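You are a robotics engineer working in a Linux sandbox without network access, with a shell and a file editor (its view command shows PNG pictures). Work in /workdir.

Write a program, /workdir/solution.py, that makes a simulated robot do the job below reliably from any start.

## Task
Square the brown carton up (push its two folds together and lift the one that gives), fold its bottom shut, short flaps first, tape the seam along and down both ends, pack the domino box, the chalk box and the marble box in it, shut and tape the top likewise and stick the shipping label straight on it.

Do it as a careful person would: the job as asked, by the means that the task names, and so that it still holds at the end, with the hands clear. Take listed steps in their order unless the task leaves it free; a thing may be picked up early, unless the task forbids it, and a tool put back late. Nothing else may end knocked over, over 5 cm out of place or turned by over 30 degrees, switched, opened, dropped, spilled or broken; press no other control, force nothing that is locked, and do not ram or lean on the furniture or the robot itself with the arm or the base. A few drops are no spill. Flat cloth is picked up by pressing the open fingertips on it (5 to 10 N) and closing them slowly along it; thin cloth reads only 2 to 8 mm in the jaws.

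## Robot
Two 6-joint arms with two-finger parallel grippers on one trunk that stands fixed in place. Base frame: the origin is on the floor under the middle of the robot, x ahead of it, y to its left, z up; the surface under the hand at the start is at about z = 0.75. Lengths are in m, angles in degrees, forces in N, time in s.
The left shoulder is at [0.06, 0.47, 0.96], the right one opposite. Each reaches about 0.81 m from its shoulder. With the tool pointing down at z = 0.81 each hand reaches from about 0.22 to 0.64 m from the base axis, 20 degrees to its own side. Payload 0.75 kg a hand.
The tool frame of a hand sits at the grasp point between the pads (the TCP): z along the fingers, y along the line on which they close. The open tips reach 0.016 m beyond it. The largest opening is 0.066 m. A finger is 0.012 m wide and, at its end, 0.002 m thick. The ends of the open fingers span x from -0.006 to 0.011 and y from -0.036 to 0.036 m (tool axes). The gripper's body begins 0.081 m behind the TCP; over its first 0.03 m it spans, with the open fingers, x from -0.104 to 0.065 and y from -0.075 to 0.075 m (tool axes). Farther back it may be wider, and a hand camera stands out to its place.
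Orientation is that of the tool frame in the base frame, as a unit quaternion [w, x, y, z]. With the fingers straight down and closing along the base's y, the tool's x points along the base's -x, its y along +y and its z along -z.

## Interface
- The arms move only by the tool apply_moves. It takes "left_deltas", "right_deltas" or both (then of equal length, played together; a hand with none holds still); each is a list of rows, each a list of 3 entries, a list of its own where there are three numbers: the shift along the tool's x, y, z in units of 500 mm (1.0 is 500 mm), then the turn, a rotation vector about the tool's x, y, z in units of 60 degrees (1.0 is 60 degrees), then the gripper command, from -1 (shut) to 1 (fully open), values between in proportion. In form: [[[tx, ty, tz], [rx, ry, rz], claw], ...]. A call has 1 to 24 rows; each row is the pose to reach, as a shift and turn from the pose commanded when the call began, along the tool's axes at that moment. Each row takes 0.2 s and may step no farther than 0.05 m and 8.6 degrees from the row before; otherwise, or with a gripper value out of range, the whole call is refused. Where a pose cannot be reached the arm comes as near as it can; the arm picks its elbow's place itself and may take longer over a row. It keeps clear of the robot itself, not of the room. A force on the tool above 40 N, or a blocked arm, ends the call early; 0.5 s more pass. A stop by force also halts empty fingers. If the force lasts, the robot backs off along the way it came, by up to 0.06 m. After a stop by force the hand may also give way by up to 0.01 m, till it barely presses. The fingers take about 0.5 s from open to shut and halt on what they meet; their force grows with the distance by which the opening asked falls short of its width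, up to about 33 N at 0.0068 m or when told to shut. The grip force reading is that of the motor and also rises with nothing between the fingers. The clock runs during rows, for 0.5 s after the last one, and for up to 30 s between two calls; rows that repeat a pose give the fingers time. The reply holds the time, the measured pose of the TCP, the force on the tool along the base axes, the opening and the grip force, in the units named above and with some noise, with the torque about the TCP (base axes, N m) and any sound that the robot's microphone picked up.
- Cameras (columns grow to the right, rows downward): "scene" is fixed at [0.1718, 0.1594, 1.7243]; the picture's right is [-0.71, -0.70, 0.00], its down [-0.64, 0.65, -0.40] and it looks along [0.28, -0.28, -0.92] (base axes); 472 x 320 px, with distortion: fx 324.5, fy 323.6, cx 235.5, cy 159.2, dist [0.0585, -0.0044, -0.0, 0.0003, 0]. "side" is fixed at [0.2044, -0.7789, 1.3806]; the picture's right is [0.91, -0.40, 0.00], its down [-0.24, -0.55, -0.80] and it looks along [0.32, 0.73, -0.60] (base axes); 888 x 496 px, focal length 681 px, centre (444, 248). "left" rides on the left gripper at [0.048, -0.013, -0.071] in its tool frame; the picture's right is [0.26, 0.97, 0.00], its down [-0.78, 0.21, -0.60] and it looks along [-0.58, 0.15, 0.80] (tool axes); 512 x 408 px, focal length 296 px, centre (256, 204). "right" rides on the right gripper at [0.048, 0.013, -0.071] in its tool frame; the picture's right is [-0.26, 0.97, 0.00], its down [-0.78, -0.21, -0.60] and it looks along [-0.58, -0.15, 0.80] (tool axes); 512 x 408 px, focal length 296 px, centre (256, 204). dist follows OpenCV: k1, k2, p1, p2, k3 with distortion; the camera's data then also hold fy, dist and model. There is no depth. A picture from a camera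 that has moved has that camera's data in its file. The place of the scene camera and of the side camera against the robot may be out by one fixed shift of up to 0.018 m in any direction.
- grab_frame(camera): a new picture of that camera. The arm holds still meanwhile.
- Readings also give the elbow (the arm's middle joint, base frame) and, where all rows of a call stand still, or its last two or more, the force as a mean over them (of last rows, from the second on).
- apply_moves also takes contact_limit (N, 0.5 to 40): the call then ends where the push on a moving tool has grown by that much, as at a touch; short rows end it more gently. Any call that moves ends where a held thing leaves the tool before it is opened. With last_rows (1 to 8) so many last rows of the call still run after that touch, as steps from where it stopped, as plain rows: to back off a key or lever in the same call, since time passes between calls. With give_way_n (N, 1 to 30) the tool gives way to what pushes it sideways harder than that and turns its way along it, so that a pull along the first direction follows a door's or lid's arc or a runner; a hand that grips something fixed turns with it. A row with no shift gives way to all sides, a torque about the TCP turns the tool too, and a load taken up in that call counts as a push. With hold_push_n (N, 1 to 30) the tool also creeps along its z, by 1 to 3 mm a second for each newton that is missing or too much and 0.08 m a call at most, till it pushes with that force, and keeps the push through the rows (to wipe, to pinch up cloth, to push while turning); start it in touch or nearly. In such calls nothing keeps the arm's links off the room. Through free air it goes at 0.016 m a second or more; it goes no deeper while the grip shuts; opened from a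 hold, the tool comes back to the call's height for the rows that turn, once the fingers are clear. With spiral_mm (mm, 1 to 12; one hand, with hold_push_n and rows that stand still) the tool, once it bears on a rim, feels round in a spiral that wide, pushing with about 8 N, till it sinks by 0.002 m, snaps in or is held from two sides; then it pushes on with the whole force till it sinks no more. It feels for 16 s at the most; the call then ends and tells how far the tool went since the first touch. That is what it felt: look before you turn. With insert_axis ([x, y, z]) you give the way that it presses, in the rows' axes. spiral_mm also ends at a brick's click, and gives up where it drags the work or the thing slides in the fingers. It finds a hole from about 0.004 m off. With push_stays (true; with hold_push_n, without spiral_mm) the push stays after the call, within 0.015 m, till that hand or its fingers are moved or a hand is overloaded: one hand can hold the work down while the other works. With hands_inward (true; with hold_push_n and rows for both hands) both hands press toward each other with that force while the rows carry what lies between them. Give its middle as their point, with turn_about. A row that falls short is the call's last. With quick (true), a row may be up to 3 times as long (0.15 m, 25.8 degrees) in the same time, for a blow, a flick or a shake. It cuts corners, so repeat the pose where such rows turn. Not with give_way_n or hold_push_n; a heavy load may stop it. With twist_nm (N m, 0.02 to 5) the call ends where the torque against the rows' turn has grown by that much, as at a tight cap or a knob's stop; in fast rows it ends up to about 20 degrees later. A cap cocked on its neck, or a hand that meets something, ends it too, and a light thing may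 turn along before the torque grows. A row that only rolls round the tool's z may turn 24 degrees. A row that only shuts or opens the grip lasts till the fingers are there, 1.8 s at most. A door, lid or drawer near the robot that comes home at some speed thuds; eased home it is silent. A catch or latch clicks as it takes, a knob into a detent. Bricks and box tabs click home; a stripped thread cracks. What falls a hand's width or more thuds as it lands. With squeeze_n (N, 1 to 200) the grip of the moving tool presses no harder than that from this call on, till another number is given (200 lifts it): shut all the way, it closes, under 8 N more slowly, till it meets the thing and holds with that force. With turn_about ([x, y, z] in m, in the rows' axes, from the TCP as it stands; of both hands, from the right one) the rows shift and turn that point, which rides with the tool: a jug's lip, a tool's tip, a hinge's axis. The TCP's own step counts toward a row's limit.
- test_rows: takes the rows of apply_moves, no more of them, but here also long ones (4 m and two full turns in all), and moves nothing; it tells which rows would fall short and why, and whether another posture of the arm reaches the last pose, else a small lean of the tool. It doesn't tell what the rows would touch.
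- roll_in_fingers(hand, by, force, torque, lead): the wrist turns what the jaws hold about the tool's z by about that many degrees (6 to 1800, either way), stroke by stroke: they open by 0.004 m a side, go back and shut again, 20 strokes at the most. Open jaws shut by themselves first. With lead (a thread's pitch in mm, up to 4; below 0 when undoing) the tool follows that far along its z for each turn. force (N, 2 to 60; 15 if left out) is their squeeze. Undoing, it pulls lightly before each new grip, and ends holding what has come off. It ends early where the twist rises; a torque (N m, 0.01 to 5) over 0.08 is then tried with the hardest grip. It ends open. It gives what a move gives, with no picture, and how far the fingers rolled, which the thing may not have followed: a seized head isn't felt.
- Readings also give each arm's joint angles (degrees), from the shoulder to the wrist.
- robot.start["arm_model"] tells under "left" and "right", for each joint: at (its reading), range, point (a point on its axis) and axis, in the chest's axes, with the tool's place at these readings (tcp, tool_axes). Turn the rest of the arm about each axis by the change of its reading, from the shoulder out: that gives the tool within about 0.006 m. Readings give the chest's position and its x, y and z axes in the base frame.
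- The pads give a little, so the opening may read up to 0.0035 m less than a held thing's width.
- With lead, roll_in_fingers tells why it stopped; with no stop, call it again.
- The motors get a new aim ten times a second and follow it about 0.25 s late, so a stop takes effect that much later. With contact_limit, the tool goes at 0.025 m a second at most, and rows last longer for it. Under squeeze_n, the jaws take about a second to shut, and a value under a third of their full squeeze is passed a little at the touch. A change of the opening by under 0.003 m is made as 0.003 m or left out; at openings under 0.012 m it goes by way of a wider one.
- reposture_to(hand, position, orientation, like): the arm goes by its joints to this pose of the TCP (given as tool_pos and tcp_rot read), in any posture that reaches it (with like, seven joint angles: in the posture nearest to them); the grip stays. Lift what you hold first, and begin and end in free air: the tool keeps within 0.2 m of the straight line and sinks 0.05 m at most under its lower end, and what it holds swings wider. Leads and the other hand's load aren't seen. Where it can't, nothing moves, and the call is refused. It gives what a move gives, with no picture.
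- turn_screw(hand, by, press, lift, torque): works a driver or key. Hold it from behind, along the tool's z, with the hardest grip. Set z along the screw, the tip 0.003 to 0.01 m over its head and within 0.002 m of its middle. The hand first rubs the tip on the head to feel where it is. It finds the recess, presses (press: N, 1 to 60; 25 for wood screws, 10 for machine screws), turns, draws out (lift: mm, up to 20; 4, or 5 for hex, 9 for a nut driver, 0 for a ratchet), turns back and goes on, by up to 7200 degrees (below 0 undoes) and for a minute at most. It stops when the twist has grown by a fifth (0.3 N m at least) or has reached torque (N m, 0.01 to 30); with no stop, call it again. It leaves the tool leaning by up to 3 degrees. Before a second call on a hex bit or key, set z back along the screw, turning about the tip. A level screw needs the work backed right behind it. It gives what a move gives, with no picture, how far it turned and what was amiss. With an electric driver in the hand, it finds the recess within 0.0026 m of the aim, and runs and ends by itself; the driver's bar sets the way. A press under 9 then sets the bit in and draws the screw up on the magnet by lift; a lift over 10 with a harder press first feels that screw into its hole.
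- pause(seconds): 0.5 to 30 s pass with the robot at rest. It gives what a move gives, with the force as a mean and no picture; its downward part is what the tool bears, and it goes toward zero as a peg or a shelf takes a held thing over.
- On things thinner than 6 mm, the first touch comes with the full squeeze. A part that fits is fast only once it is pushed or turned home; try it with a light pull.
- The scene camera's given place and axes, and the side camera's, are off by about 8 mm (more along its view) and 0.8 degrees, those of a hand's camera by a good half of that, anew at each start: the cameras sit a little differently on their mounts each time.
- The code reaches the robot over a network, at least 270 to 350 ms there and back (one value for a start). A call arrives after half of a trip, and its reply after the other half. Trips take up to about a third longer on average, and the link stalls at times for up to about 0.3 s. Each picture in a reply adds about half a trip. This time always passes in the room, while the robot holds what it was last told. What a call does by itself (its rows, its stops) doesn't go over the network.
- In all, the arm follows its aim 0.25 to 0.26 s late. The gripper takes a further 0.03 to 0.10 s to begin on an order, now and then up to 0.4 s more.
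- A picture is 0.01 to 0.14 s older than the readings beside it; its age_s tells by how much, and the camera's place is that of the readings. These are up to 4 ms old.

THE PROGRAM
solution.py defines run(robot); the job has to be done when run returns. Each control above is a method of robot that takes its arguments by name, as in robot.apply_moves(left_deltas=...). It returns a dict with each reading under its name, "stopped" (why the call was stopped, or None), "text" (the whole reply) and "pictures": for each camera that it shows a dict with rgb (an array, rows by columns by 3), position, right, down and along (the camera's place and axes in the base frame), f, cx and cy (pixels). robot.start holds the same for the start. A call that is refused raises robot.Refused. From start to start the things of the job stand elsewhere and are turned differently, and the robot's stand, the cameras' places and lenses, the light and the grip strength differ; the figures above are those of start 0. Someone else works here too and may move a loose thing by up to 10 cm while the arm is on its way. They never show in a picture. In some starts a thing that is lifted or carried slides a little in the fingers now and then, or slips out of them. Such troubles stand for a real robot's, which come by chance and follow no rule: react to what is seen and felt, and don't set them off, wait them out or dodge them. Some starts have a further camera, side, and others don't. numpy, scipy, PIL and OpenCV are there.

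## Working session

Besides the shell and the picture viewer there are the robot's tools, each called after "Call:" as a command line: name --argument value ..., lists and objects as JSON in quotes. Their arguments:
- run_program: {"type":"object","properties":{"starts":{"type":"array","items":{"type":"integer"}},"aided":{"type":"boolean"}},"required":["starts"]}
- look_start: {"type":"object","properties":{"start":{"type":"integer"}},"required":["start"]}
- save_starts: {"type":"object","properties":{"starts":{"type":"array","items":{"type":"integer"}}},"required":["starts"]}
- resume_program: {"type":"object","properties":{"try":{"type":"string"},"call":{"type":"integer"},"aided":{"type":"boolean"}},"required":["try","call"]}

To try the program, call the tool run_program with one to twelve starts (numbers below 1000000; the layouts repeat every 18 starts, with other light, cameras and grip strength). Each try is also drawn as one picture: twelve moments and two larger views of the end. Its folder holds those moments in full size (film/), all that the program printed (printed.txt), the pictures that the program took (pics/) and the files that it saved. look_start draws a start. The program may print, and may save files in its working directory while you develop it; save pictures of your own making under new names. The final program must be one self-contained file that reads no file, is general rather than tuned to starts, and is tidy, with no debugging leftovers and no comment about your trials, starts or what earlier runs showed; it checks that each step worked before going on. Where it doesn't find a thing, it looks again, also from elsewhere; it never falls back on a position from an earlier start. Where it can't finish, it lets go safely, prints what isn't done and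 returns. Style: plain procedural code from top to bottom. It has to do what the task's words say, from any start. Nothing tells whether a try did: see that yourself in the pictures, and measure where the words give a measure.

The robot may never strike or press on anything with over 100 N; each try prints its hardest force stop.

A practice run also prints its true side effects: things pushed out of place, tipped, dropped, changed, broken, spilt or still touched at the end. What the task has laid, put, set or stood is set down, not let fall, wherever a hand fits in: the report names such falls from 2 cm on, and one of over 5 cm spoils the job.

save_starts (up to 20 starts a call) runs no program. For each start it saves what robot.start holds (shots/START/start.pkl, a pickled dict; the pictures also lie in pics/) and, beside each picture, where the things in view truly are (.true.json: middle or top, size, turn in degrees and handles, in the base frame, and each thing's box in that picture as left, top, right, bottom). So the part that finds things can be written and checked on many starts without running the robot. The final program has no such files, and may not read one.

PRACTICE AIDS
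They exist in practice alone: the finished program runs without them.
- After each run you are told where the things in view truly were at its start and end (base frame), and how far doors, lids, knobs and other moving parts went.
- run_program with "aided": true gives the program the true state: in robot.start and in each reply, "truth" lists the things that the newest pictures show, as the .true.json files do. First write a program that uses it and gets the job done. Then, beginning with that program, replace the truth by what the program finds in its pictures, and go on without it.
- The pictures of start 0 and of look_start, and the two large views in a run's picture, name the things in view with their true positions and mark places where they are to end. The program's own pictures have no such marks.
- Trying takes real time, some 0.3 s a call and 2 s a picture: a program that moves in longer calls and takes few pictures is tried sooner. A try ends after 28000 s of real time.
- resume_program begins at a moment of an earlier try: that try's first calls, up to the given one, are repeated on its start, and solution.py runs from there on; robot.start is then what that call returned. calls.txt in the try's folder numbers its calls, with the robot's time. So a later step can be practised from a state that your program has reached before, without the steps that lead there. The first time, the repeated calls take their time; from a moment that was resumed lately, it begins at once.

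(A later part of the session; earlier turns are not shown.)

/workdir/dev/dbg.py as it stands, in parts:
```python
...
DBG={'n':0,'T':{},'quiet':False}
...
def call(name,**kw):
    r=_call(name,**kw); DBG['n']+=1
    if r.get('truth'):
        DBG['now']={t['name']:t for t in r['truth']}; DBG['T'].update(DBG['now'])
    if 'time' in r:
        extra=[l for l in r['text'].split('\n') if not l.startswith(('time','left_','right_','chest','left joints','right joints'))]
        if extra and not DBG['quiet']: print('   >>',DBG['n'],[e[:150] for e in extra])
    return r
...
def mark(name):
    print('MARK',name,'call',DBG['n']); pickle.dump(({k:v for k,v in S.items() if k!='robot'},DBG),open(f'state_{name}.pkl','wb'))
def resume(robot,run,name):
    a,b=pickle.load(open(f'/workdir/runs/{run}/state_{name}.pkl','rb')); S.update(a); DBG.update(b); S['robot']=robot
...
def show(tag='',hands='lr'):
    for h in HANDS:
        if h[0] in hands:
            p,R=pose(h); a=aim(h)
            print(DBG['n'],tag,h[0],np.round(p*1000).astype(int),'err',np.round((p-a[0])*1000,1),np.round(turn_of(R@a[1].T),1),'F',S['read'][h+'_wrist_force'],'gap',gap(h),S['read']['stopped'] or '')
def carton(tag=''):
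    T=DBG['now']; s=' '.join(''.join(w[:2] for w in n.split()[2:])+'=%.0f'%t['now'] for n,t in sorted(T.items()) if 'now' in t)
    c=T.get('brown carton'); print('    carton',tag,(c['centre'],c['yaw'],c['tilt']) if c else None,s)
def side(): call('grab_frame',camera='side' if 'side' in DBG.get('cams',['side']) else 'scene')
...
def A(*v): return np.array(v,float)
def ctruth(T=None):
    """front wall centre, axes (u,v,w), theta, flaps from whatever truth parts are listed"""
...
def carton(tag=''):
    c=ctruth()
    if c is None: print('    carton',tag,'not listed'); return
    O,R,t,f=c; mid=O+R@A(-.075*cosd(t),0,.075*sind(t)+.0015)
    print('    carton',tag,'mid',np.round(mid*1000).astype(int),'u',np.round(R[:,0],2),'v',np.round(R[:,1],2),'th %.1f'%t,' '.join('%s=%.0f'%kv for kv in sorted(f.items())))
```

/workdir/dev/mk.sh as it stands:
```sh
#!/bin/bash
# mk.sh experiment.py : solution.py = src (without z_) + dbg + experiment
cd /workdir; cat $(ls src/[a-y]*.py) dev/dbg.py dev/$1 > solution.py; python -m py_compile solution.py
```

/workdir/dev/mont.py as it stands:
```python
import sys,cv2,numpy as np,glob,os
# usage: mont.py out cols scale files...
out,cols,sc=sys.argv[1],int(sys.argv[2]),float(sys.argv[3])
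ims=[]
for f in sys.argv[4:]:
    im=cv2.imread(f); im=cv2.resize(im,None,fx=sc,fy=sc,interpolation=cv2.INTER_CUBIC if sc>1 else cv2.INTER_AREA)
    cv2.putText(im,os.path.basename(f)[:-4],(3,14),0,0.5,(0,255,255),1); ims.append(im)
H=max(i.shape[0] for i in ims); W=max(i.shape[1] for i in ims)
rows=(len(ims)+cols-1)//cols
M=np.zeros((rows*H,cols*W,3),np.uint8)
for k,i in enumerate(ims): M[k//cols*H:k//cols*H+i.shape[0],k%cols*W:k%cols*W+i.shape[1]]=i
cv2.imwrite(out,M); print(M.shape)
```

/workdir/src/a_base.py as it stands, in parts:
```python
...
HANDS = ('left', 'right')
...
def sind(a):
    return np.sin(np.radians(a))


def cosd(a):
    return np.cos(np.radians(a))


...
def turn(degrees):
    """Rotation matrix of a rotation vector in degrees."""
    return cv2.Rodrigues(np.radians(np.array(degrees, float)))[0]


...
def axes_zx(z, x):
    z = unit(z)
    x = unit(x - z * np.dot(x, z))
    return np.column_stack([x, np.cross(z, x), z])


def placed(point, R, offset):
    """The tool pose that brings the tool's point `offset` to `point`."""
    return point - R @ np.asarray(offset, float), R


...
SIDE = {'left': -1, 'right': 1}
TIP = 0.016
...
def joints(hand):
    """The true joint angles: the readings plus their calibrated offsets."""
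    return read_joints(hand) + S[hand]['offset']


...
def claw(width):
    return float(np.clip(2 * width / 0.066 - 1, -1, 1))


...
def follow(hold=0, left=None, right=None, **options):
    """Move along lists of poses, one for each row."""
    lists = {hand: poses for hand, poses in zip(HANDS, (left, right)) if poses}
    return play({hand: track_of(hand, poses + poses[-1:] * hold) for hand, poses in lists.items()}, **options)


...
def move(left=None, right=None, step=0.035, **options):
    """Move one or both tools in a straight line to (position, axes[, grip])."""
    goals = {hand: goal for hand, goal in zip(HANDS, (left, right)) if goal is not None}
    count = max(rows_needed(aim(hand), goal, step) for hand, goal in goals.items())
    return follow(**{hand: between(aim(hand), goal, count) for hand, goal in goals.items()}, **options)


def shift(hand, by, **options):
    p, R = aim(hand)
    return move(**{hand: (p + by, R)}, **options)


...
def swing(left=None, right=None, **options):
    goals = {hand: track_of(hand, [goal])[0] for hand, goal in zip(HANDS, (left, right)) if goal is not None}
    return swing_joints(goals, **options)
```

Call:
resume_program --try "013_start1" --call 48 --aided true

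```text
start 1: the program ran to its end; ended at 121 s after 23 calls; force stops 1, the hardest at 40 N; side effects: none; picture: runs/025_start1/film.png
truly, at the start (base frame, m): domino box middle [0.273, 0.247, 0.773], turned -98.0 degrees; brown carton inside top [0.317, -0.008, 0.828], turned -90.0 degrees; chalk box middle [0.361, 0.214, 0.77], turned -91.0 degrees; marble box middle [0.375, 0.323, 0.778], turned -87.0 degrees; shipping label middle [0.487, 0.228, 0.831], turned -95.0 degrees; brown carton left wall middle [0.362, 0.027, 0.758], turned to 2.0 degrees (shut 90.0, open 0.0); brown carton front bottom flap middle [0.273, -0.009, 0.752], turned to 0.0 degrees (shut 90.0, open 0.0); brown carton left bottom flap middle [0.277, 0.027, 0.758], turned to 0.0 degrees (shut 90.0, open 0.0); brown carton back wall middle [0.363, -0.158, 0.761], turned to 178.0 degrees (shut 90.0, open 0.0); brown carton front top flap middle [0.451, -0.008, 0.752], turned to 0.0 degrees (shut 90.0, open 0.0); brown carton left top flap middle [0.447, 0.028, 0.758], turned to 0.0 degrees (shut 90.0, open 0.0); brown carton back bottom flap middle [0.274, -0.158, 0.761], turned to 0.0 degrees (shut 90.0, open 0.0); brown carton back top flap middle [0.452, -0.157, 0.761], turned to 0.0 degrees (shut 90.0, open 0.0); black packing board middle [0.391, 0.272, 0.753], turned -95.0 degrees; brown carton right wall middle [0.363, -0.193, 0.754], turned to 2.0 degrees (shut 90.0, open 0.0); brown carton right bottom flap middle [0.278, -0.194, 0.754], turned to -0.0 degrees (shut 90.0, open 0.0)
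truly, at the end (base frame, m): brown carton middle [0.366, -0.115, 0.752], turned -90.0 degrees; domino box middle [0.273, 0.247, 0.773], turned -98.0 degrees; chalk box middle [0.361, 0.214, 0.77], turned -91.0 degrees; marble box middle [0.375, 0.323, 0.778], turned -87.0 degrees; shipping label middle [0.487, 0.228, 0.831], turned -95.0 degrees; brown carton back wall middle [0.366, -0.147, 0.902], turned to 102.4 degrees (shut 90.0, open 0.0); brown carton back bottom flap middle [0.277, -0.147, 0.902], turned to 0.0 degrees (shut 90.0, open 0.0); brown carton back top flap middle [0.455, -0.148, 0.902], turned to 0.0 degrees (shut 90.0, open 0.0); brown carton right wall middle [0.365, -0.243, 0.827], turned to 77.6 degrees (shut 90.0, open 0.0); brown carton right bottom flap middle [0.281, -0.242, 0.826], turned to 0.0 degrees (shut 90.0, open 0.0); brown carton right top flap middle [0.45, -0.244, 0.826], turned to -0.0 degrees (shut 90.0, open 0.0); brown carton left wall middle [0.367, -0.019, 0.827], turned to 77.6 degrees (shut 90.0, open 0.0); brown carton left bottom flap middle [0.282, -0.019, 0.827], turned to -0.0 degrees (shut 90.0, open 0.0); brown carton left top flap middle [0.452, -0.02, 0.827], turned to 0.0 degrees (shut 90.0, open 0.0); brown carton front bottom flap middle [0.278, -0.115, 0.752], turned to 0.2 degrees (shut 90.0, open 0.0); red tape gun middle [0.358, -0.389, 0.785], turned 10.0 degrees
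truly, parts that move: brown carton left wall turns from 90 (shut) to 0 (open) degrees: 2 at the start, 2 to 134.9 on the way, 77.6 at the end; brown carton front bottom flap turns from 90 (shut) to 0 (open) degrees: 0 at the start, 0 to 0.2 on the way, 0.2 at the end; brown carton left bottom flap turns from 90 (shut) to 0 (open) degrees: 0 at the start, 0 to 0 on the way, -0 at the end; brown carton back wall turns from 90 (shut) to 0 (open) degrees: 178 at the start, 45.1 to 178 on the way, 102.4 at the end; brown carton front top flap turns from 90 (shut) to 0 (open) degrees: 0 at the start, 0 to 0.1 on the way, 0.1 at the end; brown carton left top flap turns from 90 (shut) to 0 (open) degrees: 0 at the start, 0 to 0 on the way, 0 at the end; brown carton back bottom flap turns from 90 (shut) to 0 (open) degrees: 0 at the start, 0 to 0 on the way, 0 at the end; brown carton back top flap turns from 90 (shut) to 0 (open) degrees: 0 at the start, 0 to 0 on the way, 0 at the end
 1.   -0.03] v [1. 0. 0.] th 9.5 fbo=0 ft=0 lbo=0 lt=0 rbo=-0
59 47 l [375  96 765] err [0. 0. 0.] [0. 0. 0.] F [-0.7, 1.7, 2.2] gap 0.03 stopped in row 7 (left hand): the force on the tool passed its limit at 40 N (the readings are from after the stop); the commanded pose is now the measured one
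59 47 r [ 367 -281  851] err [0. 0. 0.] [0. 0. 0.] F [1.4, -4.3, 3.2] gap 0.03 stopped in row 7 (left hand): the force on the tool passed its limit at 40 N (the readings are from after the stop); the commanded pose is now the measured one
    carton  mid [372 -85 797] u [-0.01  0.98 -0.17] v [1.   0.01 0.  ] th 9.0 babo=0 fbo=0 ft=0 lbo=0 lt=0 rbo=-0
60 70 l [371  16 774] err [8.7 1.1 6.7] [ 0.3 -0.9  0.6] F [1.2, 3.6, 0.4] gap 0.03 
60 70 r [ 365 -268  910] err [2.8 0.1 5.7] [ 0.5 -1.  -0.5] F [-0.1, -4.4, 1.8] gap 0.0298 
    carton  mid [ 368 -122  832] u [-0.01  1.    0.06] v [1.   0.01 0.  ] th 77.2 babo=-0 bat=0 fbo=0 ft=-0 lbo=-0 lt=0 rbo=0
61 88 l [370 -14 772] err [ 8.4 -2.   8.2] [ 0.  -0.9  0.5] F [0.9, 1.2, 0.7] gap 0.03 
61 88 r [ 363 -251  917] err [0.7 2.7 4.7] [ 0.8 -0.7 -0.4] F [-5.0, -4.5, 4.5] gap 0.0298 
    carton  mid [ 367 -130  835] u [0.   1.   0.06] v [ 1. -0.  0.] th 96.5 babo=-0 bat=0 fbo=0 ft=-0 lbo=-0 lt=0 rbo=0
MARK a88 call 61
    carton  mid [ 367 -130  828] u [-0.  1.  0.] v [1. 0. 0.] th 93.0 babo=0 bat=0 ft=0 lbo=-0 lt=0 rbo=0 rt=-0
64 free r [ 363 -250  917] err [0.8 3.7 4.7] [ 0.6 -0.6 -0.4] F [-4.1, -3.5, 3.9] gap 0.03 
    carton  mid [ 367 -130  828] u [-0.  1.  0.] v [1. 0. 0.] th 93.1 babo=0 bat=0 lbo=-0 lt=0 rbo=0 rt=-0
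65 112 r [ 362 -194  904] err [0.2 0.9 3.1] [ 0.5 -0.3 -0.7] F [-3.0, -4.4, 2.3] gap 0.0297 
    carton  mid [ 366 -102  821] u [-0.  1. -0.] v [1. 0. 0.] th 115.2 babo=0 bat=0 fbo=0 ft=0 lbo=-0 rbo=0 rt=-0
66 132 r [ 363 -148  876] err [1.  3.  2.5] [ 0.5 -0.4 -0.3] F [-4.5, -6.7, 1.8] gap 0.0298 
    carton  mid [367 -76 807] u [-0.  1.  0.] v [ 1.  0. -0.] th 134.7 babo=0 bat=0 fbo=0 ft=0 lbo=-0 rbo=0 rt=-0
MARK a132 call 67
68 back r [ 363 -209  930] err [0.8 4.7 2.2] [ 0.5 -0.4 -0. ] F [5.9, 6.3, -2.1] gap 0.03 
    carton  mid [ 366 -129  827] u [0.01 1.   0.  ] v [ 1.   -0.01 -0.  ] th 79.2 babo=0 bat=0 fbo=0 lbo=-0 lt=0 rbo=0 rt=-0
    carton  mid [ 366 -131  827] u [0.01 1.   0.  ] v [ 1.   -0.01  0.  ] th 77.6 babo=0 bat=0 fbo=0 lbo=-0 lt=0 rbo=0 rt=-0
    carton  mid [ 366 -131  827] u [0.01 1.   0.  ] v [ 1.   -0.01  0.  ] th 77.6 babo=0 bat=0 fbo=0 lbo=-0 lt=0 rbo=0 rt=-0
MARK square call 71
```

```bash
cd /workdir; cut -c1-170 runs/025_start1/printed.txt | head -32
```

```text
floor [-0.0017  0.0024]
[ 0.001  -0.0002]
[0.0005 0.0004]
[0.0024 0.009 ]
55 touch l [363 110 766] err [ 1.3  4.  -0.3] [0.5 0.4 0.2] F [-6.3, 9.4, 5.8] gap 0.0298 
55 touch r [ 362 -278  770] err [-0.3 -1.   0. ] [-0.2  0.1  0.2] F [-5.3, -4.2, 1.3] gap 0.03 
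0.37080604158639635
56 lift l [364 110 766] err [ 2.1  3.7 -0.5] [0.6 0.3 0. ] F [-3.6, 9.1, 4.0] gap 0.03 
56 lift r [ 362 -278  779] err [ 0.4 -3.6 -2.5] [-0.5  0.2  0.1] F [-0.8, -5.3, -6.3] gap 0.03 
    carton  mid [363 -76 761] u [-0.01  1.   -0.03] v [1.   0.01 0.  ] th 2.0 fbo=0 ft=0 lbo=0 lt=0 rbo=-0
0.37015115191979026
57 squeeze l [365 113 765] err [ 3.2  8.4 -1.6] [ 1.1  0.3 -0.2] F [-5.7, 15.4, 5.9] gap 0.03 
57 squeeze r [ 363 -274  783] err [ 1.2 -9.8 -2.8] [-1.1  0.6 -0.2] F [-0.2, -12.4, -4.5] gap 0.03 
    carton  mid [362 -73 763] u [0. 1. 0.] v [ 1. -0. -0.] th 7.0 fbo=0 ft=0 lbo=0 lt=0 rbo=-0
0.36946823010684926
58 up l [366 113 765] err [ 3.7  8.4 -1.6] [ 1.1  0.3 -0.2] F [-4.4, 13.6, 6.6] gap 0.0301 
58 up r [ 362 -272  800] err [ 0.5 -7.8 -3.1] [-0.9  0.6  0. ] F [-0.7, -10.5, -4.8] gap 0.03 
    carton  mid [363 -72 772] u [-0.    1.   -0.03] v [1. 0. 0.] th 9.5 fbo=0 ft=0 lbo=0 lt=0 rbo=-0
59 47 l [375  96 765] err [0. 0. 0.] [0. 0. 0.] F [-0.7, 1.7, 2.2] gap 0.03 stopped in row 7 (left hand): the force on the tool passed its limit at 40 N (the readings are
59 47 r [ 367 -281  851] err [0. 0. 0.] [0. 0. 0.] F [1.4, -4.3, 3.2] gap 0.03 stopped in row 7 (left hand): the force on the tool passed its limit at 40 N (the readings 
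    carton  mid [372 -85 797] u [-0.01  0.98 -0.17] v [1.   0.01 0.  ] th 9.0 babo=0 fbo=0 ft=0 lbo=0 lt=0 rbo=-0
60 70 l [371  16 774] err [8.7 1.1 6.7] [ 0.3 -0.9  0.6] F [1.2, 3.6, 0.4] gap 0.03 
60 70 r [ 365 -268  910] err [2.8 0.1 5.7] [ 0.5 -1.  -0.5] F [-0.1, -4.4, 1.8] gap 0.0298 
    carton  mid [ 368 -122  832] u [-0.01  1.    0.06] v [1.   0.01 0.  ] th 77.2 babo=-0 bat=0 fbo=0 ft=-0 lbo=-0 lt=0 rbo=0
61 88 l [370 -14 772] err [ 8.4 -2.   8.2] [ 0.  -0.9  0.5] F [0.9, 1.2, 0.7] gap 0.03 
61 88 r [ 363 -251  917] err [0.7 2.7 4.7] [ 0.8 -0.7 -0.4] F [-5.0, -4.5, 4.5] gap 0.0298 
    carton  mid [ 367 -130  835] u [0.   1.   0.06] v [ 1. -0.  0.] th 96.5 babo=-0 bat=0 fbo=0 ft=-0 lbo=-0 lt=0 rbo=0
MARK a88 call 61
    carton  mid [ 367 -130  828] u [-0.  1.  0.] v [1. 0. 0.] th 93.0 babo=0 bat=0 ft=0 lbo=-0 lt=0 rbo=0 rt=-0
64 free r [ 363 -250  917] err [0.8 3.7 4.7] [ 0.6 -0.6 -0.4] F [-4.1, -3.5, 3.9] gap 0.03 
    carton  mid [ 367 -130  828] u [-0.  1.  0.] v [1. 0. 0.] th 93.1 babo=0 bat=0 lbo=-0 lt=0 rbo=0 rt=-0
65 112 r [ 362 -194  904] err [0.2 0.9 3.1] [ 0.5 -0.3 -0.7] F [-3.0, -4.4, 2.3] gap 0.0297 
```

```bash
cd /workdir
cat > dev/e15.py <<'E'
ramp=lambda t,a,b: float(np.clip((t-a)/(b-a),0,1))
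EDGE={'left':A(-0.003,0,TIP),'right':A(0.008,0,TIP)}
def run(robot):
    resume(robot,'025_start1','a132'); DBG['quiet']=True
    O=A(0.362,-0.008,0.75); u=Y; g=claw(0.03); s=0.107
    def tip(t,dz=0,du=0):
        R=axes_zx(-Z,u); return (*placed(O+u*(-0.11-s-0.15*cosd(t)+0.002+du)+Z*(-0.0036+0.0035+0.15*sind(t)+0.001+dz),R,EDGE['right']),g)
    def back(t0):
        follow(right=[tip(t,0.012*ramp(-t,-t0,-t0+30),-0.012*ramp(-t,-t0+20,-t0+50)) for t in range(t0,68,-5)],hold=3); carton('rest')
    def bend(t1,wait):
        t=int(ctruth()[2]); move(right=tip(t,0.004,-0.008),step=0.01); move(right=tip(t,0.0,-0.002),step=0.005)
        follow(right=[tip(x,-0.004*ramp(x,t,t+15)) for x in np.linspace(t,t1,14)],hold=1); carton('bent'); show('','r')
        if wait: call('pause',seconds=wait)
    call('pause',seconds=8); carton('held'); back(132)
    bend(140,0); back(140)
    bend(140,8); back(140)
    bend(148,0); back(148)
    shift('right',Z*0.05); call('pause',seconds=20); carton(); side(); mark('square')
E
dev/mk.sh e15.py
```

```text
(no output)
```

Call:
resume_program --try "025_start1" --call 67 --aided true

```text
start 1: the program ran to its end; ended at 186 s after 18 calls; force stops 1, the hardest at 40 N; side effects: none; picture: runs/026_start1/film.png
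truly, at the start (base frame, m): domino box middle [0.273, 0.247, 0.773], turned -98.0 degrees; brown carton inside top [0.317, -0.008, 0.828], turned -90.0 degrees; chalk box middle [0.361, 0.214, 0.77], turned -91.0 degrees; marble box middle [0.375, 0.323, 0.778], turned -87.0 degrees; shipping label middle [0.487, 0.228, 0.831], turned -95.0 degrees; brown carton left wall middle [0.362, 0.027, 0.758], turned to 2.0 degrees (shut 90.0, open 0.0); brown carton front bottom flap middle [0.273, -0.009, 0.752], turned to 0.0 degrees (shut 90.0, open 0.0); brown carton left bottom flap middle [0.277, 0.027, 0.758], turned to 0.0 degrees (shut 90.0, open 0.0); brown carton back wall middle [0.363, -0.158, 0.761], turned to 178.0 degrees (shut 90.0, open 0.0); brown carton front top flap middle [0.451, -0.008, 0.752], turned to 0.0 degrees (shut 90.0, open 0.0); brown carton left top flap middle [0.447, 0.028, 0.758], turned to 0.0 degrees (shut 90.0, open 0.0); brown carton back bottom flap middle [0.274, -0.158, 0.761], turned to 0.0 degrees (shut 90.0, open 0.0); brown carton back top flap middle [0.452, -0.157, 0.761], turned to 0.0 degrees (shut 90.0, open 0.0); black packing board middle [0.391, 0.272, 0.753], turned -95.0 degrees; brown carton right wall middle [0.363, -0.193, 0.754], turned to 2.0 degrees (shut 90.0, open 0.0); brown carton right bottom flap middle [0.278, -0.194, 0.754], turned to -0.0 degrees (shut 90.0, open 0.0)
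truly, at the end (base frame, m): brown carton middle [0.369, 0.004, 0.752], turned -90.0 degrees; domino box middle [0.273, 0.247, 0.773], turned -98.0 degrees; chalk box middle [0.361, 0.214, 0.77], turned -91.0 degrees; marble box middle [0.375, 0.323, 0.778], turned -87.0 degrees; shipping label middle [0.487, 0.228, 0.831], turned -95.0 degrees; brown carton back wall middle [0.369, 0.01, 0.905], turned to 88.0 degrees (shut 90.0, open 0.0); brown carton back bottom flap middle [0.28, 0.01, 0.905], turned to 0.0 degrees (shut 90.0, open 0.0); brown carton left wall middle [0.37, 0.119, 0.829], turned to 92.0 degrees (shut 90.0, open 0.0); brown carton back top flap middle [0.458, 0.009, 0.905], turned to 0.0 degrees (shut 90.0, open 0.0); brown carton left bottom flap middle [0.285, 0.12, 0.829], turned to -0.0 degrees (shut 90.0, open 0.0); brown carton left top flap middle [0.455, 0.118, 0.829], turned to 0.0 degrees (shut 90.0, open 0.0); red tape gun middle [0.358, -0.389, 0.785], turned 10.0 degrees; brown carton right wall middle [0.368, -0.105, 0.829], turned to 92.0 degrees (shut 90.0, open 0.0); brown carton right bottom flap middle [0.283, -0.104, 0.829], turned to 0.0 degrees (shut 90.0, open 0.0); brown carton right top flap middle [0.453, -0.105, 0.829], turned to -0.0 degrees (shut 90.0, open 0.0); green side board middle [0.359, -0.403, 0.753], turned -90.0 degrees
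truly, parts that move: brown carton left wall turns from 90 (shut) to 0 (open) degrees: 2 at the start, 2 to 135 on the way, 92 at the end; brown carton front bottom flap turns from 90 (shut) to 0 (open) degrees: 0 at the start, 0 to 0.2 on the way, 0.2 at the end; brown carton left bottom flap turns from 90 (shut) to 0 (open) degrees: 0 at the start, 0 to 0 on the way, -0 at the end; brown carton back wall turns from 90 (shut) to 0 (open) degrees: 178 at the start, 45 to 178 on the way, 88 at the end; brown carton front top flap turns from 90 (shut) to 0 (open) degrees: 0 at the start, 0 to 0.1 on the way, 0.1 at the end; brown carton left top flap turns from 90 (shut) to 0 (open) degrees: 0 at the start, 0 to 0 on the way, 0 at the end; brown carton back bottom flap turns from 90 (shut) to 0 (open) degrees: 0 at the start, 0 to 0 on the way, 0 at the end; brown carton back top flap turns from 90 (shut) to 0 (open) degrees: 0 at the start, 0 to 0 on the way, 0 at the end
    carton held mid [367 -74 807] u [ 0.  1. -0.] v [ 1. -0.  0.] th 134.8 babo=0 bat=0 fbo=0 ft=0 lbo=-0 rbo=0 rt=-0
    carton rest mid [ 366 -107  829] u [0. 1. 0.] v [ 1. -0. -0.] th 91.5 babo=0 bat=0 lbo=-0 lt=0 rbo=0 rt=-0
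    carton bent mid [371 -42 806] u [ 0.  1. -0.] v [ 1. -0. -0.] th 135.0 babo=0 bat=0 fbo=0 ft=0 lbo=-0 rbo=0 rt=-0
72  r [ 368 -114  875] err [ 5.6  2.5 16. ] [ 1.4 -1.6 -0.3] F [-6.1, -11.2, 15.8] gap 0.0301 
    carton rest mid [368 -94 829] u [0.01 1.   0.  ] v [ 1.   -0.01  0.  ] th 92.0 babo=0 lbo=-0 lt=0 rbo=0 rt=-0
    carton bent mid [369  10 827] u [0.01 1.   0.  ] v [ 1.   -0.01  0.  ] th 101.7 babo=0 bat=0 fbo=0 ft=0 lbo=-0 rbo=0 rt=-0
76  r [ 364 -113  861] err [2.3 2.8 1.2] [ 0.4 -0.3 -0.4] F [-5.5, -6.8, 1.3] gap 0.03 
    carton rest mid [369   0 829] u [0.01 1.   0.  ] v [ 1.   -0.01  0.  ] th 92.0 babo=0 bat=0 lbo=-0 lt=0 rbo=0
    carton bent mid [369  25 825] u [ 0.01  1.   -0.  ] v [ 1.   -0.01  0.  ] th 106.6 babo=0 bat=0 fbo=0 ft=0 lbo=-0 rbo=0 rt=-0
81  r [ 363 -101  843] err [1.5 2.7 0.6] [ 0.2 -0.2 -0.2] F [-4.6, -6.4, 0.8] gap 0.03 
    carton rest mid [369   7 829] u [0.01 1.   0.  ] v [ 1.   -0.01 -0.  ] th 92.0 babo=0 bat=0 lbo=-0 lt=0 rbo=0
    carton  mid [369   7 829] u [0.01 1.   0.  ] v [ 1.   -0.01  0.  ] th 92.0 babo=0 bat=0 lbo=-0 lt=0 rbo=0 rt=-0
MARK square call 85
```

```bash
cd /workdir
cat dev/design.py | head -70; python dev/mont.py v/a.png 2 1.2 runs/026_start1/pics/*side.png shots/7/pics/000_scene.png
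```

```text
exec(open('/workdir/src/a_base.py').read())
np.set_printoptions(precision=3,suppress=True,linewidth=150)
MOUNT={h:(np.array([0.048,SIDE[h]*0.013,-0.071]),Rotation.from_matrix(np.array([[-0.26*SIDE[h],0.97,0],[-0.78,-0.21*SIDE[h],-0.6],[-0.58,-0.15*SIDE[h],0.8]]).T).as_matrix()) for h in HANDS}
rng=np.random.default_rng(1)
def cam(h,q,x):
    p,R=forward(h,q+x[:6]); return p+R@(MOUNT[h][0]+x[6:9]/1000),R@MOUNT[h][1]@turn(x[9:12])
def jac(h,q):
    p0,R0=cam(h,q,np.zeros(12)); J=np.zeros((6,31)); o=0 if h=='left' else 12
    for k in range(12):
        p,R=cam(h,q,np.eye(12)[k]*1e-3); J[:,o+k]=np.r_[(p-p0)*1000,turn_of(R@R0.T)]/1e-3
    d=p0-[0.4,0,0.75]; J[:3,24:27]=np.eye(3); J[:3,27]=np.cross(Z,d)*17.45; J[5,27]=1; J[:3,28]=d
    for k in(0,1): J[:3,29+k]=np.cross(np.eye(3)[k],d)*17.45; J[3+k,29+k]=1
    return J/np.array([.7]*3+[.12]*3)[:,None]
cand={h:[] for h in HANDS}
for h in HANDS:
    s=-SIDE[h]
    while len(cand[h])<400:
        eye=np.array([rng.uniform(0.18,0.46),s*rng.uniform(0.1,0.42)-0.03,rng.uniform(1.0,1.15)])
        tg=np.array([rng.uniform(0.38,0.55),s*rng.uniform(-0.05,0.3)-0.05,0.75]); az=rng.uniform(-100,100)
        if norm(tg-eye)>0.42: continue
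        Rc=axes_zy(tg-eye,heading(az))@turn([-8,0,0]); R=Rc@MOUNT[h][1].T; p=eye-R@MOUNT[h][0]; q=inverse(h,p,R,margin=8)
        if q is None or not(25<q[4] and abs(q[3])<100 and abs(q[5])<120 and q[2]<135): continue
        w=links(h,q)[1]
        if p[2]>0.94 and s*p[1]>0.12 and p[0]<0.45 and s*w[1]>0.14 and w[2]>1.0 and 0.15<w[0]<0.48: cand[h].append((q,jac(h,q),tg,p))
work=[]
for h in HANDS:
    while len(work)<(40 if h=='left' else 80):
        p=np.array([rng.uniform(0.28,0.55),rng.uniform(-0.2,0.1),rng.uniform(0.77,0.95)]); R=turn(rng.normal(0,30,3))@np.diag([-1.,1,-1]); q=inverse(h,p,R)
        if q is None: continue
        J=np.zeros((3,31)); o=0 if h=='left' else 12
        for k in range(6): J[:,o+k]=(forward(h,q+np.eye(6)[k]*1e-3)[0]-p)*1e6
        d=p-[0.4,0,0.75]; J[:,24:27]=np.eye(3); J[:,27]=np.cross(Z,d)*17.45; J[:,28]=d; work.append(J)
W=np.vstack(work); W=W.T@W/80
prior=np.diag(1/np.array([2,1,1,4,2,4,5,5,5,.5,.5,.5]*2+[50,50,50,5,50,.15,.15])**2)
N=9; sel={h:list(range(N)) for h in HANDS}
def info(): return prior+sum(cand[h][i][1].T@cand[h][i][1] for h in HANDS for i in sel[h])
print(np.sqrt(np.trace(np.linalg.solve(info(),W))))
for it in range(3):
    for k in range(N):
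        for h in HANDS:
            J=cand[h][sel[h][k]][1]; A=info()-J.T@J
            sc=[np.trace(np.linalg.solve(A+c[1].T@c[1],W))+(9 if any(np.abs(c[0]-cand[h][i][0]).max()<22 for j,i in enumerate(sel[h]) if j!=k) else 0) for c in cand[h]]; sel[h][k]=int(np.argmin(sc))
    print(np.sqrt(min(sc)))
import itertools
for h in HANDS:
    Q=[cand[h][i] for i in sel[h]]; D=np.array([[np.abs(a[0]-b[0]).max() for a in Q] for b in Q]); q0=np.array([45,15,80,0,88,45]); d0=[np.abs(a[0]-q0).max() for a in Q]
    best=min(itertools.permutations(range(N)),key=lambda o:d0[o[0]]+sum(D[a,b] for a,b in zip(o,o[1:])))
    for i in best: print(h,np.round(Q[i][0]).astype(int).tolist(),Q[i][2],Q[i][3])
(1190, 2132, 3)
```

View /workdir/v/a.png

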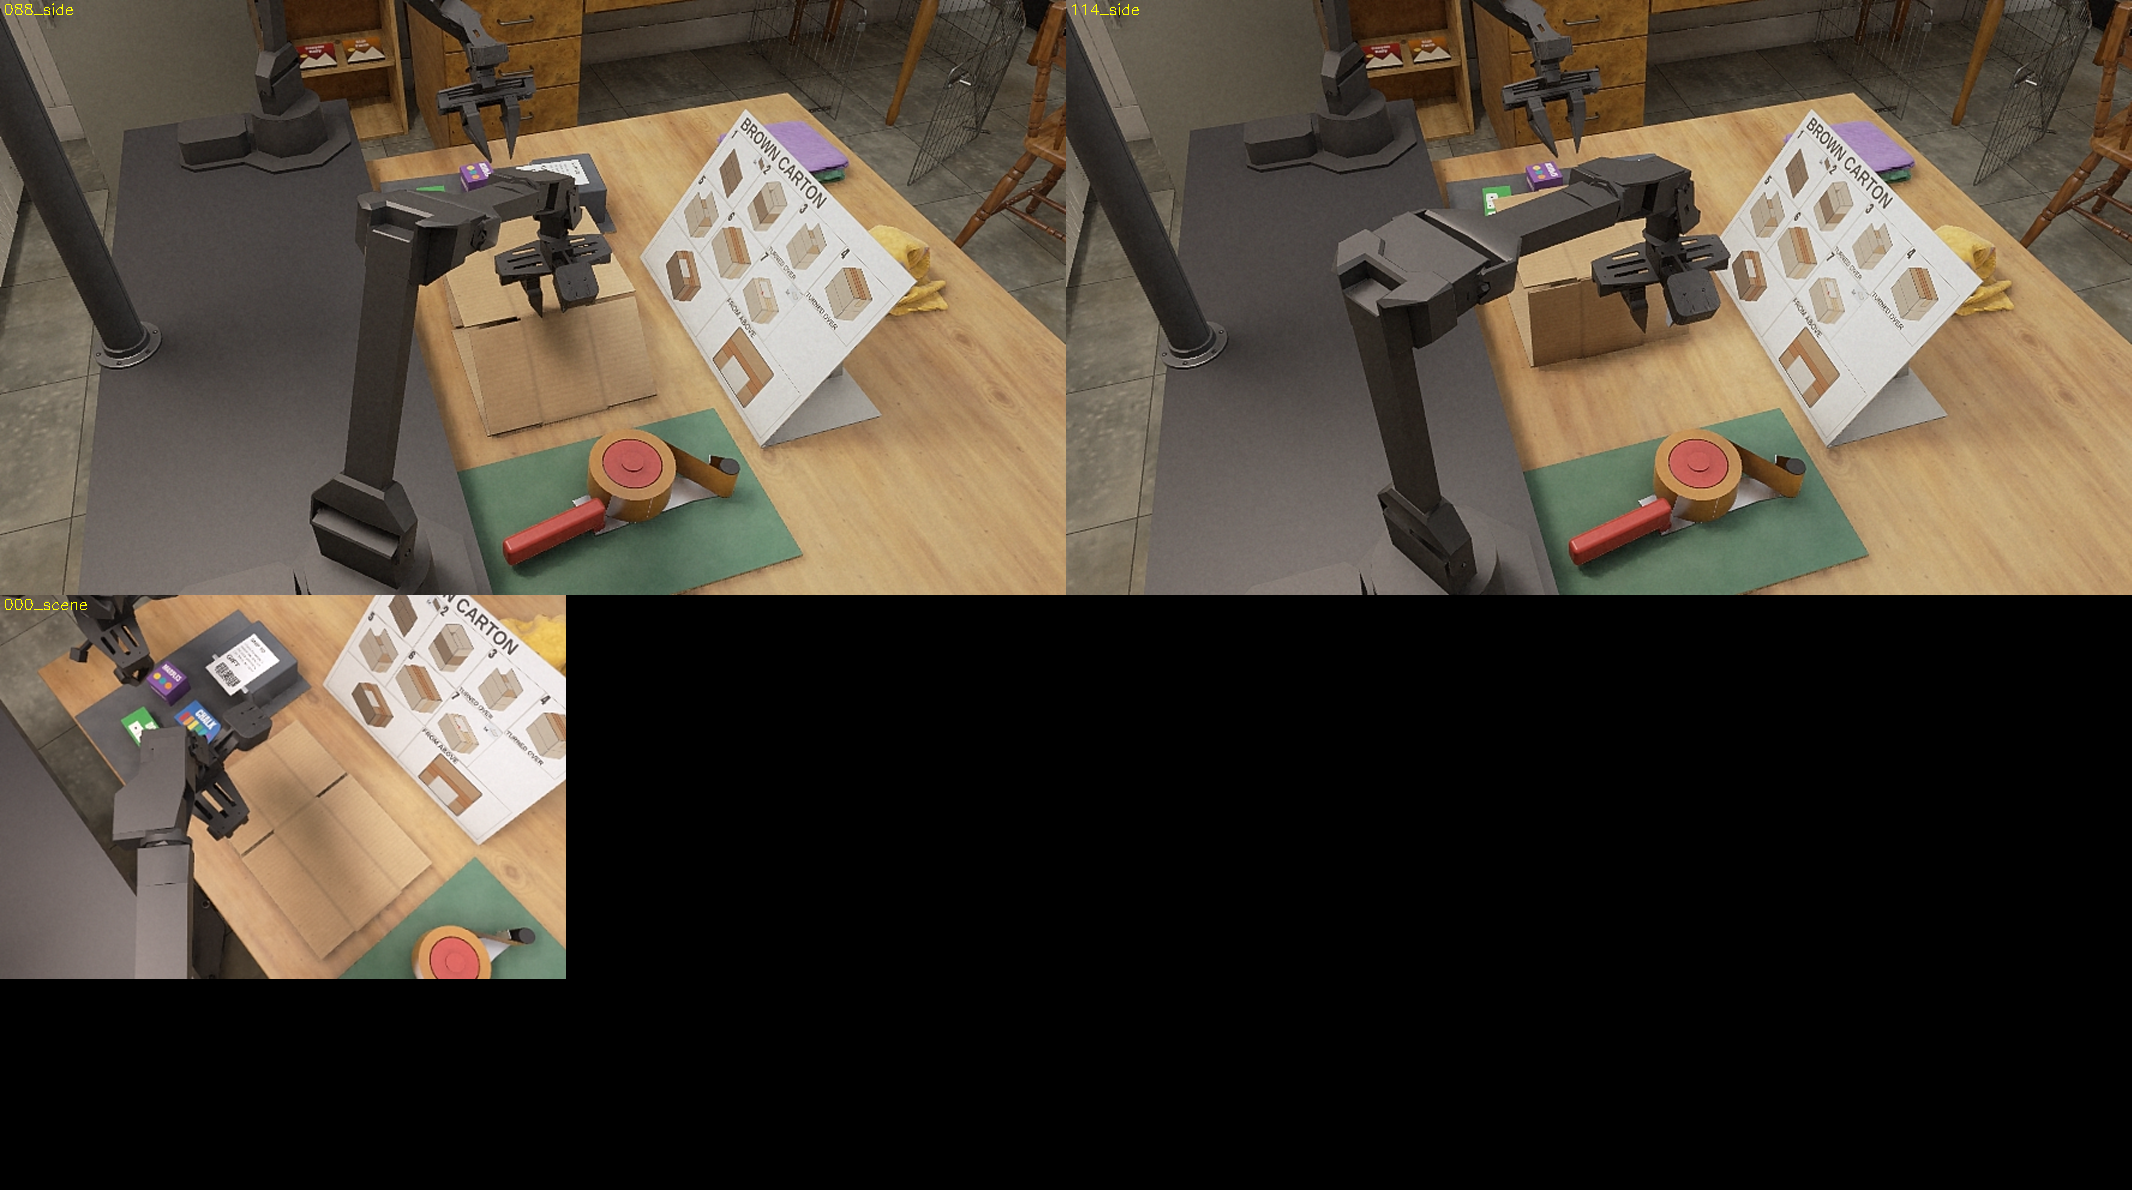

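```bash
cd /workdir; cat >> dev/dbg.py <<'E'
ramp=lambda t,a,b: float(np.clip((t-a)/(b-a),0,1))
def cframe():
    O,R,t,f=ctruth(); return O+R@A(-.075*cosd(t),0,.075*sind(t)+.0015),np.column_stack([R[:,0],R[:,2],R[:,1]])
def qs(tag=''): print('    q',tag,[np.round(joints(h)).astype(int).tolist() for h in HANDS])
E
cat > dev/e16.py <<'E'
def hold(h,P,K,w,v,m,eps,out,g=0.05):
    """two tips on a short wall; m: up direction in (w,v) degrees from +w toward -v"""
    s=-SIDE[h]; mm=K@A(0,cosd(m),-sind(m)); z=-s*K[:,0]*cosd(eps)-mm*sind(eps); R=axes_zx(z,-mm)
    return (*placed(P+K@A(s*(0.1135+out),w,v),R,(0.007,0,TIP)),claw(g))
def run(robot):
    resume(robot,'025_start1','a132'); DBG['quiet']=True
    O=A(0.362,-0.008,0.75); u=Y; g=claw(0.03); s=0.107
    def tip(t,dz=0,du=0):
        R=axes_zx(-Z,u); return (*placed(O+u*(-0.11-s-0.15*cosd(t)+0.002+du)+Z*(0.001+0.15*sind(t)+dz),R,A(0.008,0,TIP)),g)
    call('pause',seconds=8)
    follow(right=[tip(t,0.012*ramp(-t,-132,-102),-0.012*ramp(-t,-112,-82)) for t in range(132,73,-5)],hold=1); shift('right',Z*0.06-Y*0.03); side(); carton()
    P,K=cframe(); mark('square')
    H=lambda P,K,out: {h:hold(h,P,K,0.04,-0.02,45,45,out) for h in HANDS}
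    swing(**{h:(p+Z*0.08,R,g) for h,(p,R,g) in H(P,K,0.04).items()}); qs()
    move(**H(P,K,0.015)); move(**H(P,K,-0.005),step=0.005,hold=2); show('squeeze'); carton()
    path=[(P+Z*0.02*k,K) for k in range(1,4)]+[(P+Z*(0.06+0.02*sind(2*a))+X*0.02*a/90,turn(Y*a)@K) for a in np.linspace(0,90,16)[1:]]
    T=[H(*x,-0.005) for x in path]; follow(left=[t['left'] for t in T],right=[t['right'] for t in T],hold=1); show('turned'); carton(); qs()
    P2,K2=path[-1]; P2=A(P2[0],P2[1],0.75+0.1255-0.004)
    move(**H(P2,K2,-0.005),step=0.005,hold=1); show('down'); carton()
    move(**H(P2,K2,0.03),step=0.006); carton(); side(); mark('stand')
E
dev/mk.sh e16.py
```

```text
(no output)
```

Call:
resume_program --try "025_start1" --call 67 --aided true

```text
start 1: the program ran to its end; ended at 137 s after 12 calls; force stops 0; side effects: none; picture: runs/027_start1/film.png
truly, at the start (base frame, m): domino box middle [0.273, 0.247, 0.773], turned -98.0 degrees; brown carton inside top [0.317, -0.008, 0.828], turned -90.0 degrees; chalk box middle [0.361, 0.214, 0.77], turned -91.0 degrees; marble box middle [0.375, 0.323, 0.778], turned -87.0 degrees; shipping label middle [0.487, 0.228, 0.831], turned -95.0 degrees; brown carton left wall middle [0.362, 0.027, 0.758], turned to 2.0 degrees (shut 90.0, open 0.0); brown carton front bottom flap middle [0.273, -0.009, 0.752], turned to 0.0 degrees (shut 90.0, open 0.0); brown carton left bottom flap middle [0.277, 0.027, 0.758], turned to 0.0 degrees (shut 90.0, open 0.0); brown carton back wall middle [0.363, -0.158, 0.761], turned to 178.0 degrees (shut 90.0, open 0.0); brown carton front top flap middle [0.451, -0.008, 0.752], turned to 0.0 degrees (shut 90.0, open 0.0); brown carton left top flap middle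 [0.447, 0.028, 0.758], turned to 0.0 degrees (shut 90.0, open 0.0); brown carton back bottom flap middle [0.274, -0.158, 0.761], turned to 0.0 degrees (shut 90.0, open 0.0); brown carton back top flap middle [0.452, -0.157, 0.761], turned to 0.0 degrees (shut 90.0, open 0.0); black packing board middle [0.391, 0.272, 0.753], turned -95.0 degrees; brown carton right wall middle [0.363, -0.193, 0.754], turned to 2.0 degrees (shut 90.0, open 0.0); brown carton right bottom flap middle [0.278, -0.194, 0.754], turned to -0.0 degrees (shut 90.0, open 0.0)
truly, at the end (base frame, m): brown carton middle [0.376, -0.141, 0.752], turned -87.0 degrees; domino box middle [0.273, 0.247, 0.773], turned -98.0 degrees; chalk box middle [0.361, 0.214, 0.77], turned -91.0 degrees; marble box middle [0.375, 0.323, 0.778], turned -87.0 degrees; shipping label middle [0.487, 0.228, 0.831], turned -95.0 degrees; brown carton back wall middle [0.376, -0.137, 0.905], turned to 88.5 degrees (shut 90.0, open 0.0); brown carton back top flap middle [0.465, -0.133, 0.905], turned to 0.1 degrees (shut 90.0, open 0.0); brown carton left wall middle [0.371, -0.028, 0.829], turned to 91.5 degrees (shut 90.0, open 0.0); brown carton right wall middle [0.381, -0.251, 0.829], turned to 91.5 degrees (shut 90.0, open 0.0); brown carton right top flap middle [0.466, -0.247, 0.829], turned to -0.0 degrees (shut 90.0, open 0.0); brown carton left top flap middle [0.455, -0.024, 0.829], turned to 0.0 degrees (shut 90.0, open 0.0); brown carton left bottom flap middle [0.286, -0.032, 0.829], turned to -0.0 degrees (shut 90.0, open 0.0); brown carton back bottom flap middle [0.287, -0.142, 0.905], turned to 0.1 degrees (shut 90.0, open 0.0); brown carton right bottom flap middle [0.297, -0.255, 0.829], turned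 to -0.0 degrees (shut 90.0, open 0.0); red tape gun middle [0.358, -0.389, 0.785], turned 10.0 degrees; brown carton front bottom flap middle [0.287, -0.146, 0.752], turned to 0.1 degrees (shut 90.0, open 0.0)
truly, parts that move: brown carton left wall turns from 90 (shut) to 0 (open) degrees: 2 at the start, 2 to 91.5 on the way, 91.5 at the end; brown carton front bottom flap turns from 90 (shut) to 0 (open) degrees: 0 at the start, 0 to 0.2 on the way, 0.1 at the end; brown carton left bottom flap turns from 90 (shut) to 0 (open) degrees: 0 at the start, 0 to 0 on the way, -0 at the end; brown carton back wall turns from 90 (shut) to 0 (open) degrees: 178 at the start, 45.1 to 178 on the way, 88.5 at the end; brown carton front top flap turns from 90 (shut) to 0 (open) degrees: 0 at the start, 0 to 4 on the way, 0.9 at the end; brown carton left top flap turns from 90 (shut) to 0 (open) degrees: 0 at the start, 0 to 0 on the way, 0 at the end; brown carton back bottom flap turns from 90 (shut) to 0 (open) degrees: 0 at the start, 0 to 0.1 on the way, 0.1 at the end; brown carton back top flap turns from 90 (shut) to 0 (open) degrees: 0 at the start, 0 to 0.1 on the way, 0.1 at the end
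    carton  mid [ 366 -102  829] u [0.01 1.   0.  ] v [ 1.   -0.01  0.  ] th 91.5 babo=0 bat=0 lbo=-0 lt=0 rbo=0 rt=-0
MARK square call 71
    q  [[55, 6, 121, 7, -3, -59], [28, -16, 144, -47, -12, 5]]
75 squeeze l [344  25 880] err [ 8.1 11.8 -0.5] [1.2 4.7 3.2] F [-2.6, 7.3, 1.3] gap 0.05 
75 squeeze r [ 392 -200  930] err [57.9 17.  50. ] [ 13.9  10.4 -24.3] F [-6.9, -2.5, 12.3] gap 0.0494 
    carton  mid [372 -93 860] u [0.01 0.96 0.27] v [ 1.    0.02 -0.08] th 119.8 babo=0 bat=0 fbo=0 ft=4 lbo=-0 lt=0 rbo=0 rt=-0
76 turned l [352  22 945] err [-85.8   9.4  25.8] [  3.4 -83.1   1.5] F [-0.7, -1.2, -2.1] gap 0.05 
76 turned r [ 410 -227  975] err [-28.1 -10.6  53.5] [ -9.4 -71.1 -28.5] F [0.9, -0.2, -3.4] gap 0.0498 
    carton  mid [ 376 -139  829] u [-0.05  1.   -0.  ] v [1.   0.05 0.  ] th 91.5 babo=0 bat=0 ft=1 lbo=-0 lt=0 rbo=-0 rt=-0
    q  [[58, 14, 113, 52, -2, -99], [30, -7, 135, -60, -11, 23]]
77 down l [373  23 961] err [-64.5  10.3  58.7] [  2.8 -83.8   2.7] F [-4.7, 3.5, 1.4] gap 0.05 
77 down r [ 425 -237  978] err [-12.5 -20.1  73.7] [ -8.4 -72.  -29.3] F [-5.0, -2.9, 0.8] gap 0.0498 
    carton  mid [ 376 -139  829] u [-0.05  1.   -0.  ] v [ 1.    0.05 -0.  ] th 91.5 babo=0 bat=0 ft=1 lbo=-0 lt=0 rbo=-0 rt=-0
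    carton  mid [ 376 -139  829] u [-0.05  1.   -0.  ] v [ 1.    0.05 -0.  ] th 91.5 babo=0 bat=0 ft=1 lbo=-0 lt=0 rbo=-0 rt=-0
MARK stand call 79
```

```bash
cd /workdir; tail -13 runs/027_start1/calls.txt | cut -c1-250; python dev/mont.py v/a.png 4 0.7 $(ls runs/027_start1/film/* | sed -n '5,12p')
```

```text
67 105.8 s grab_frame
68 114.9 s pause
69 118.3 s apply_moves
70 119.6 s apply_moves
71 120.0 s grab_frame
72 125.2 s apply_moves
73 127.3 s apply_moves
74 128.7 s apply_moves
75 131.0 s apply_moves
76 133.2 s apply_moves
77 135.0 s apply_moves
78 136.0 s apply_moves
79 136.4 s grab_frame
(560, 1792, 3)
```

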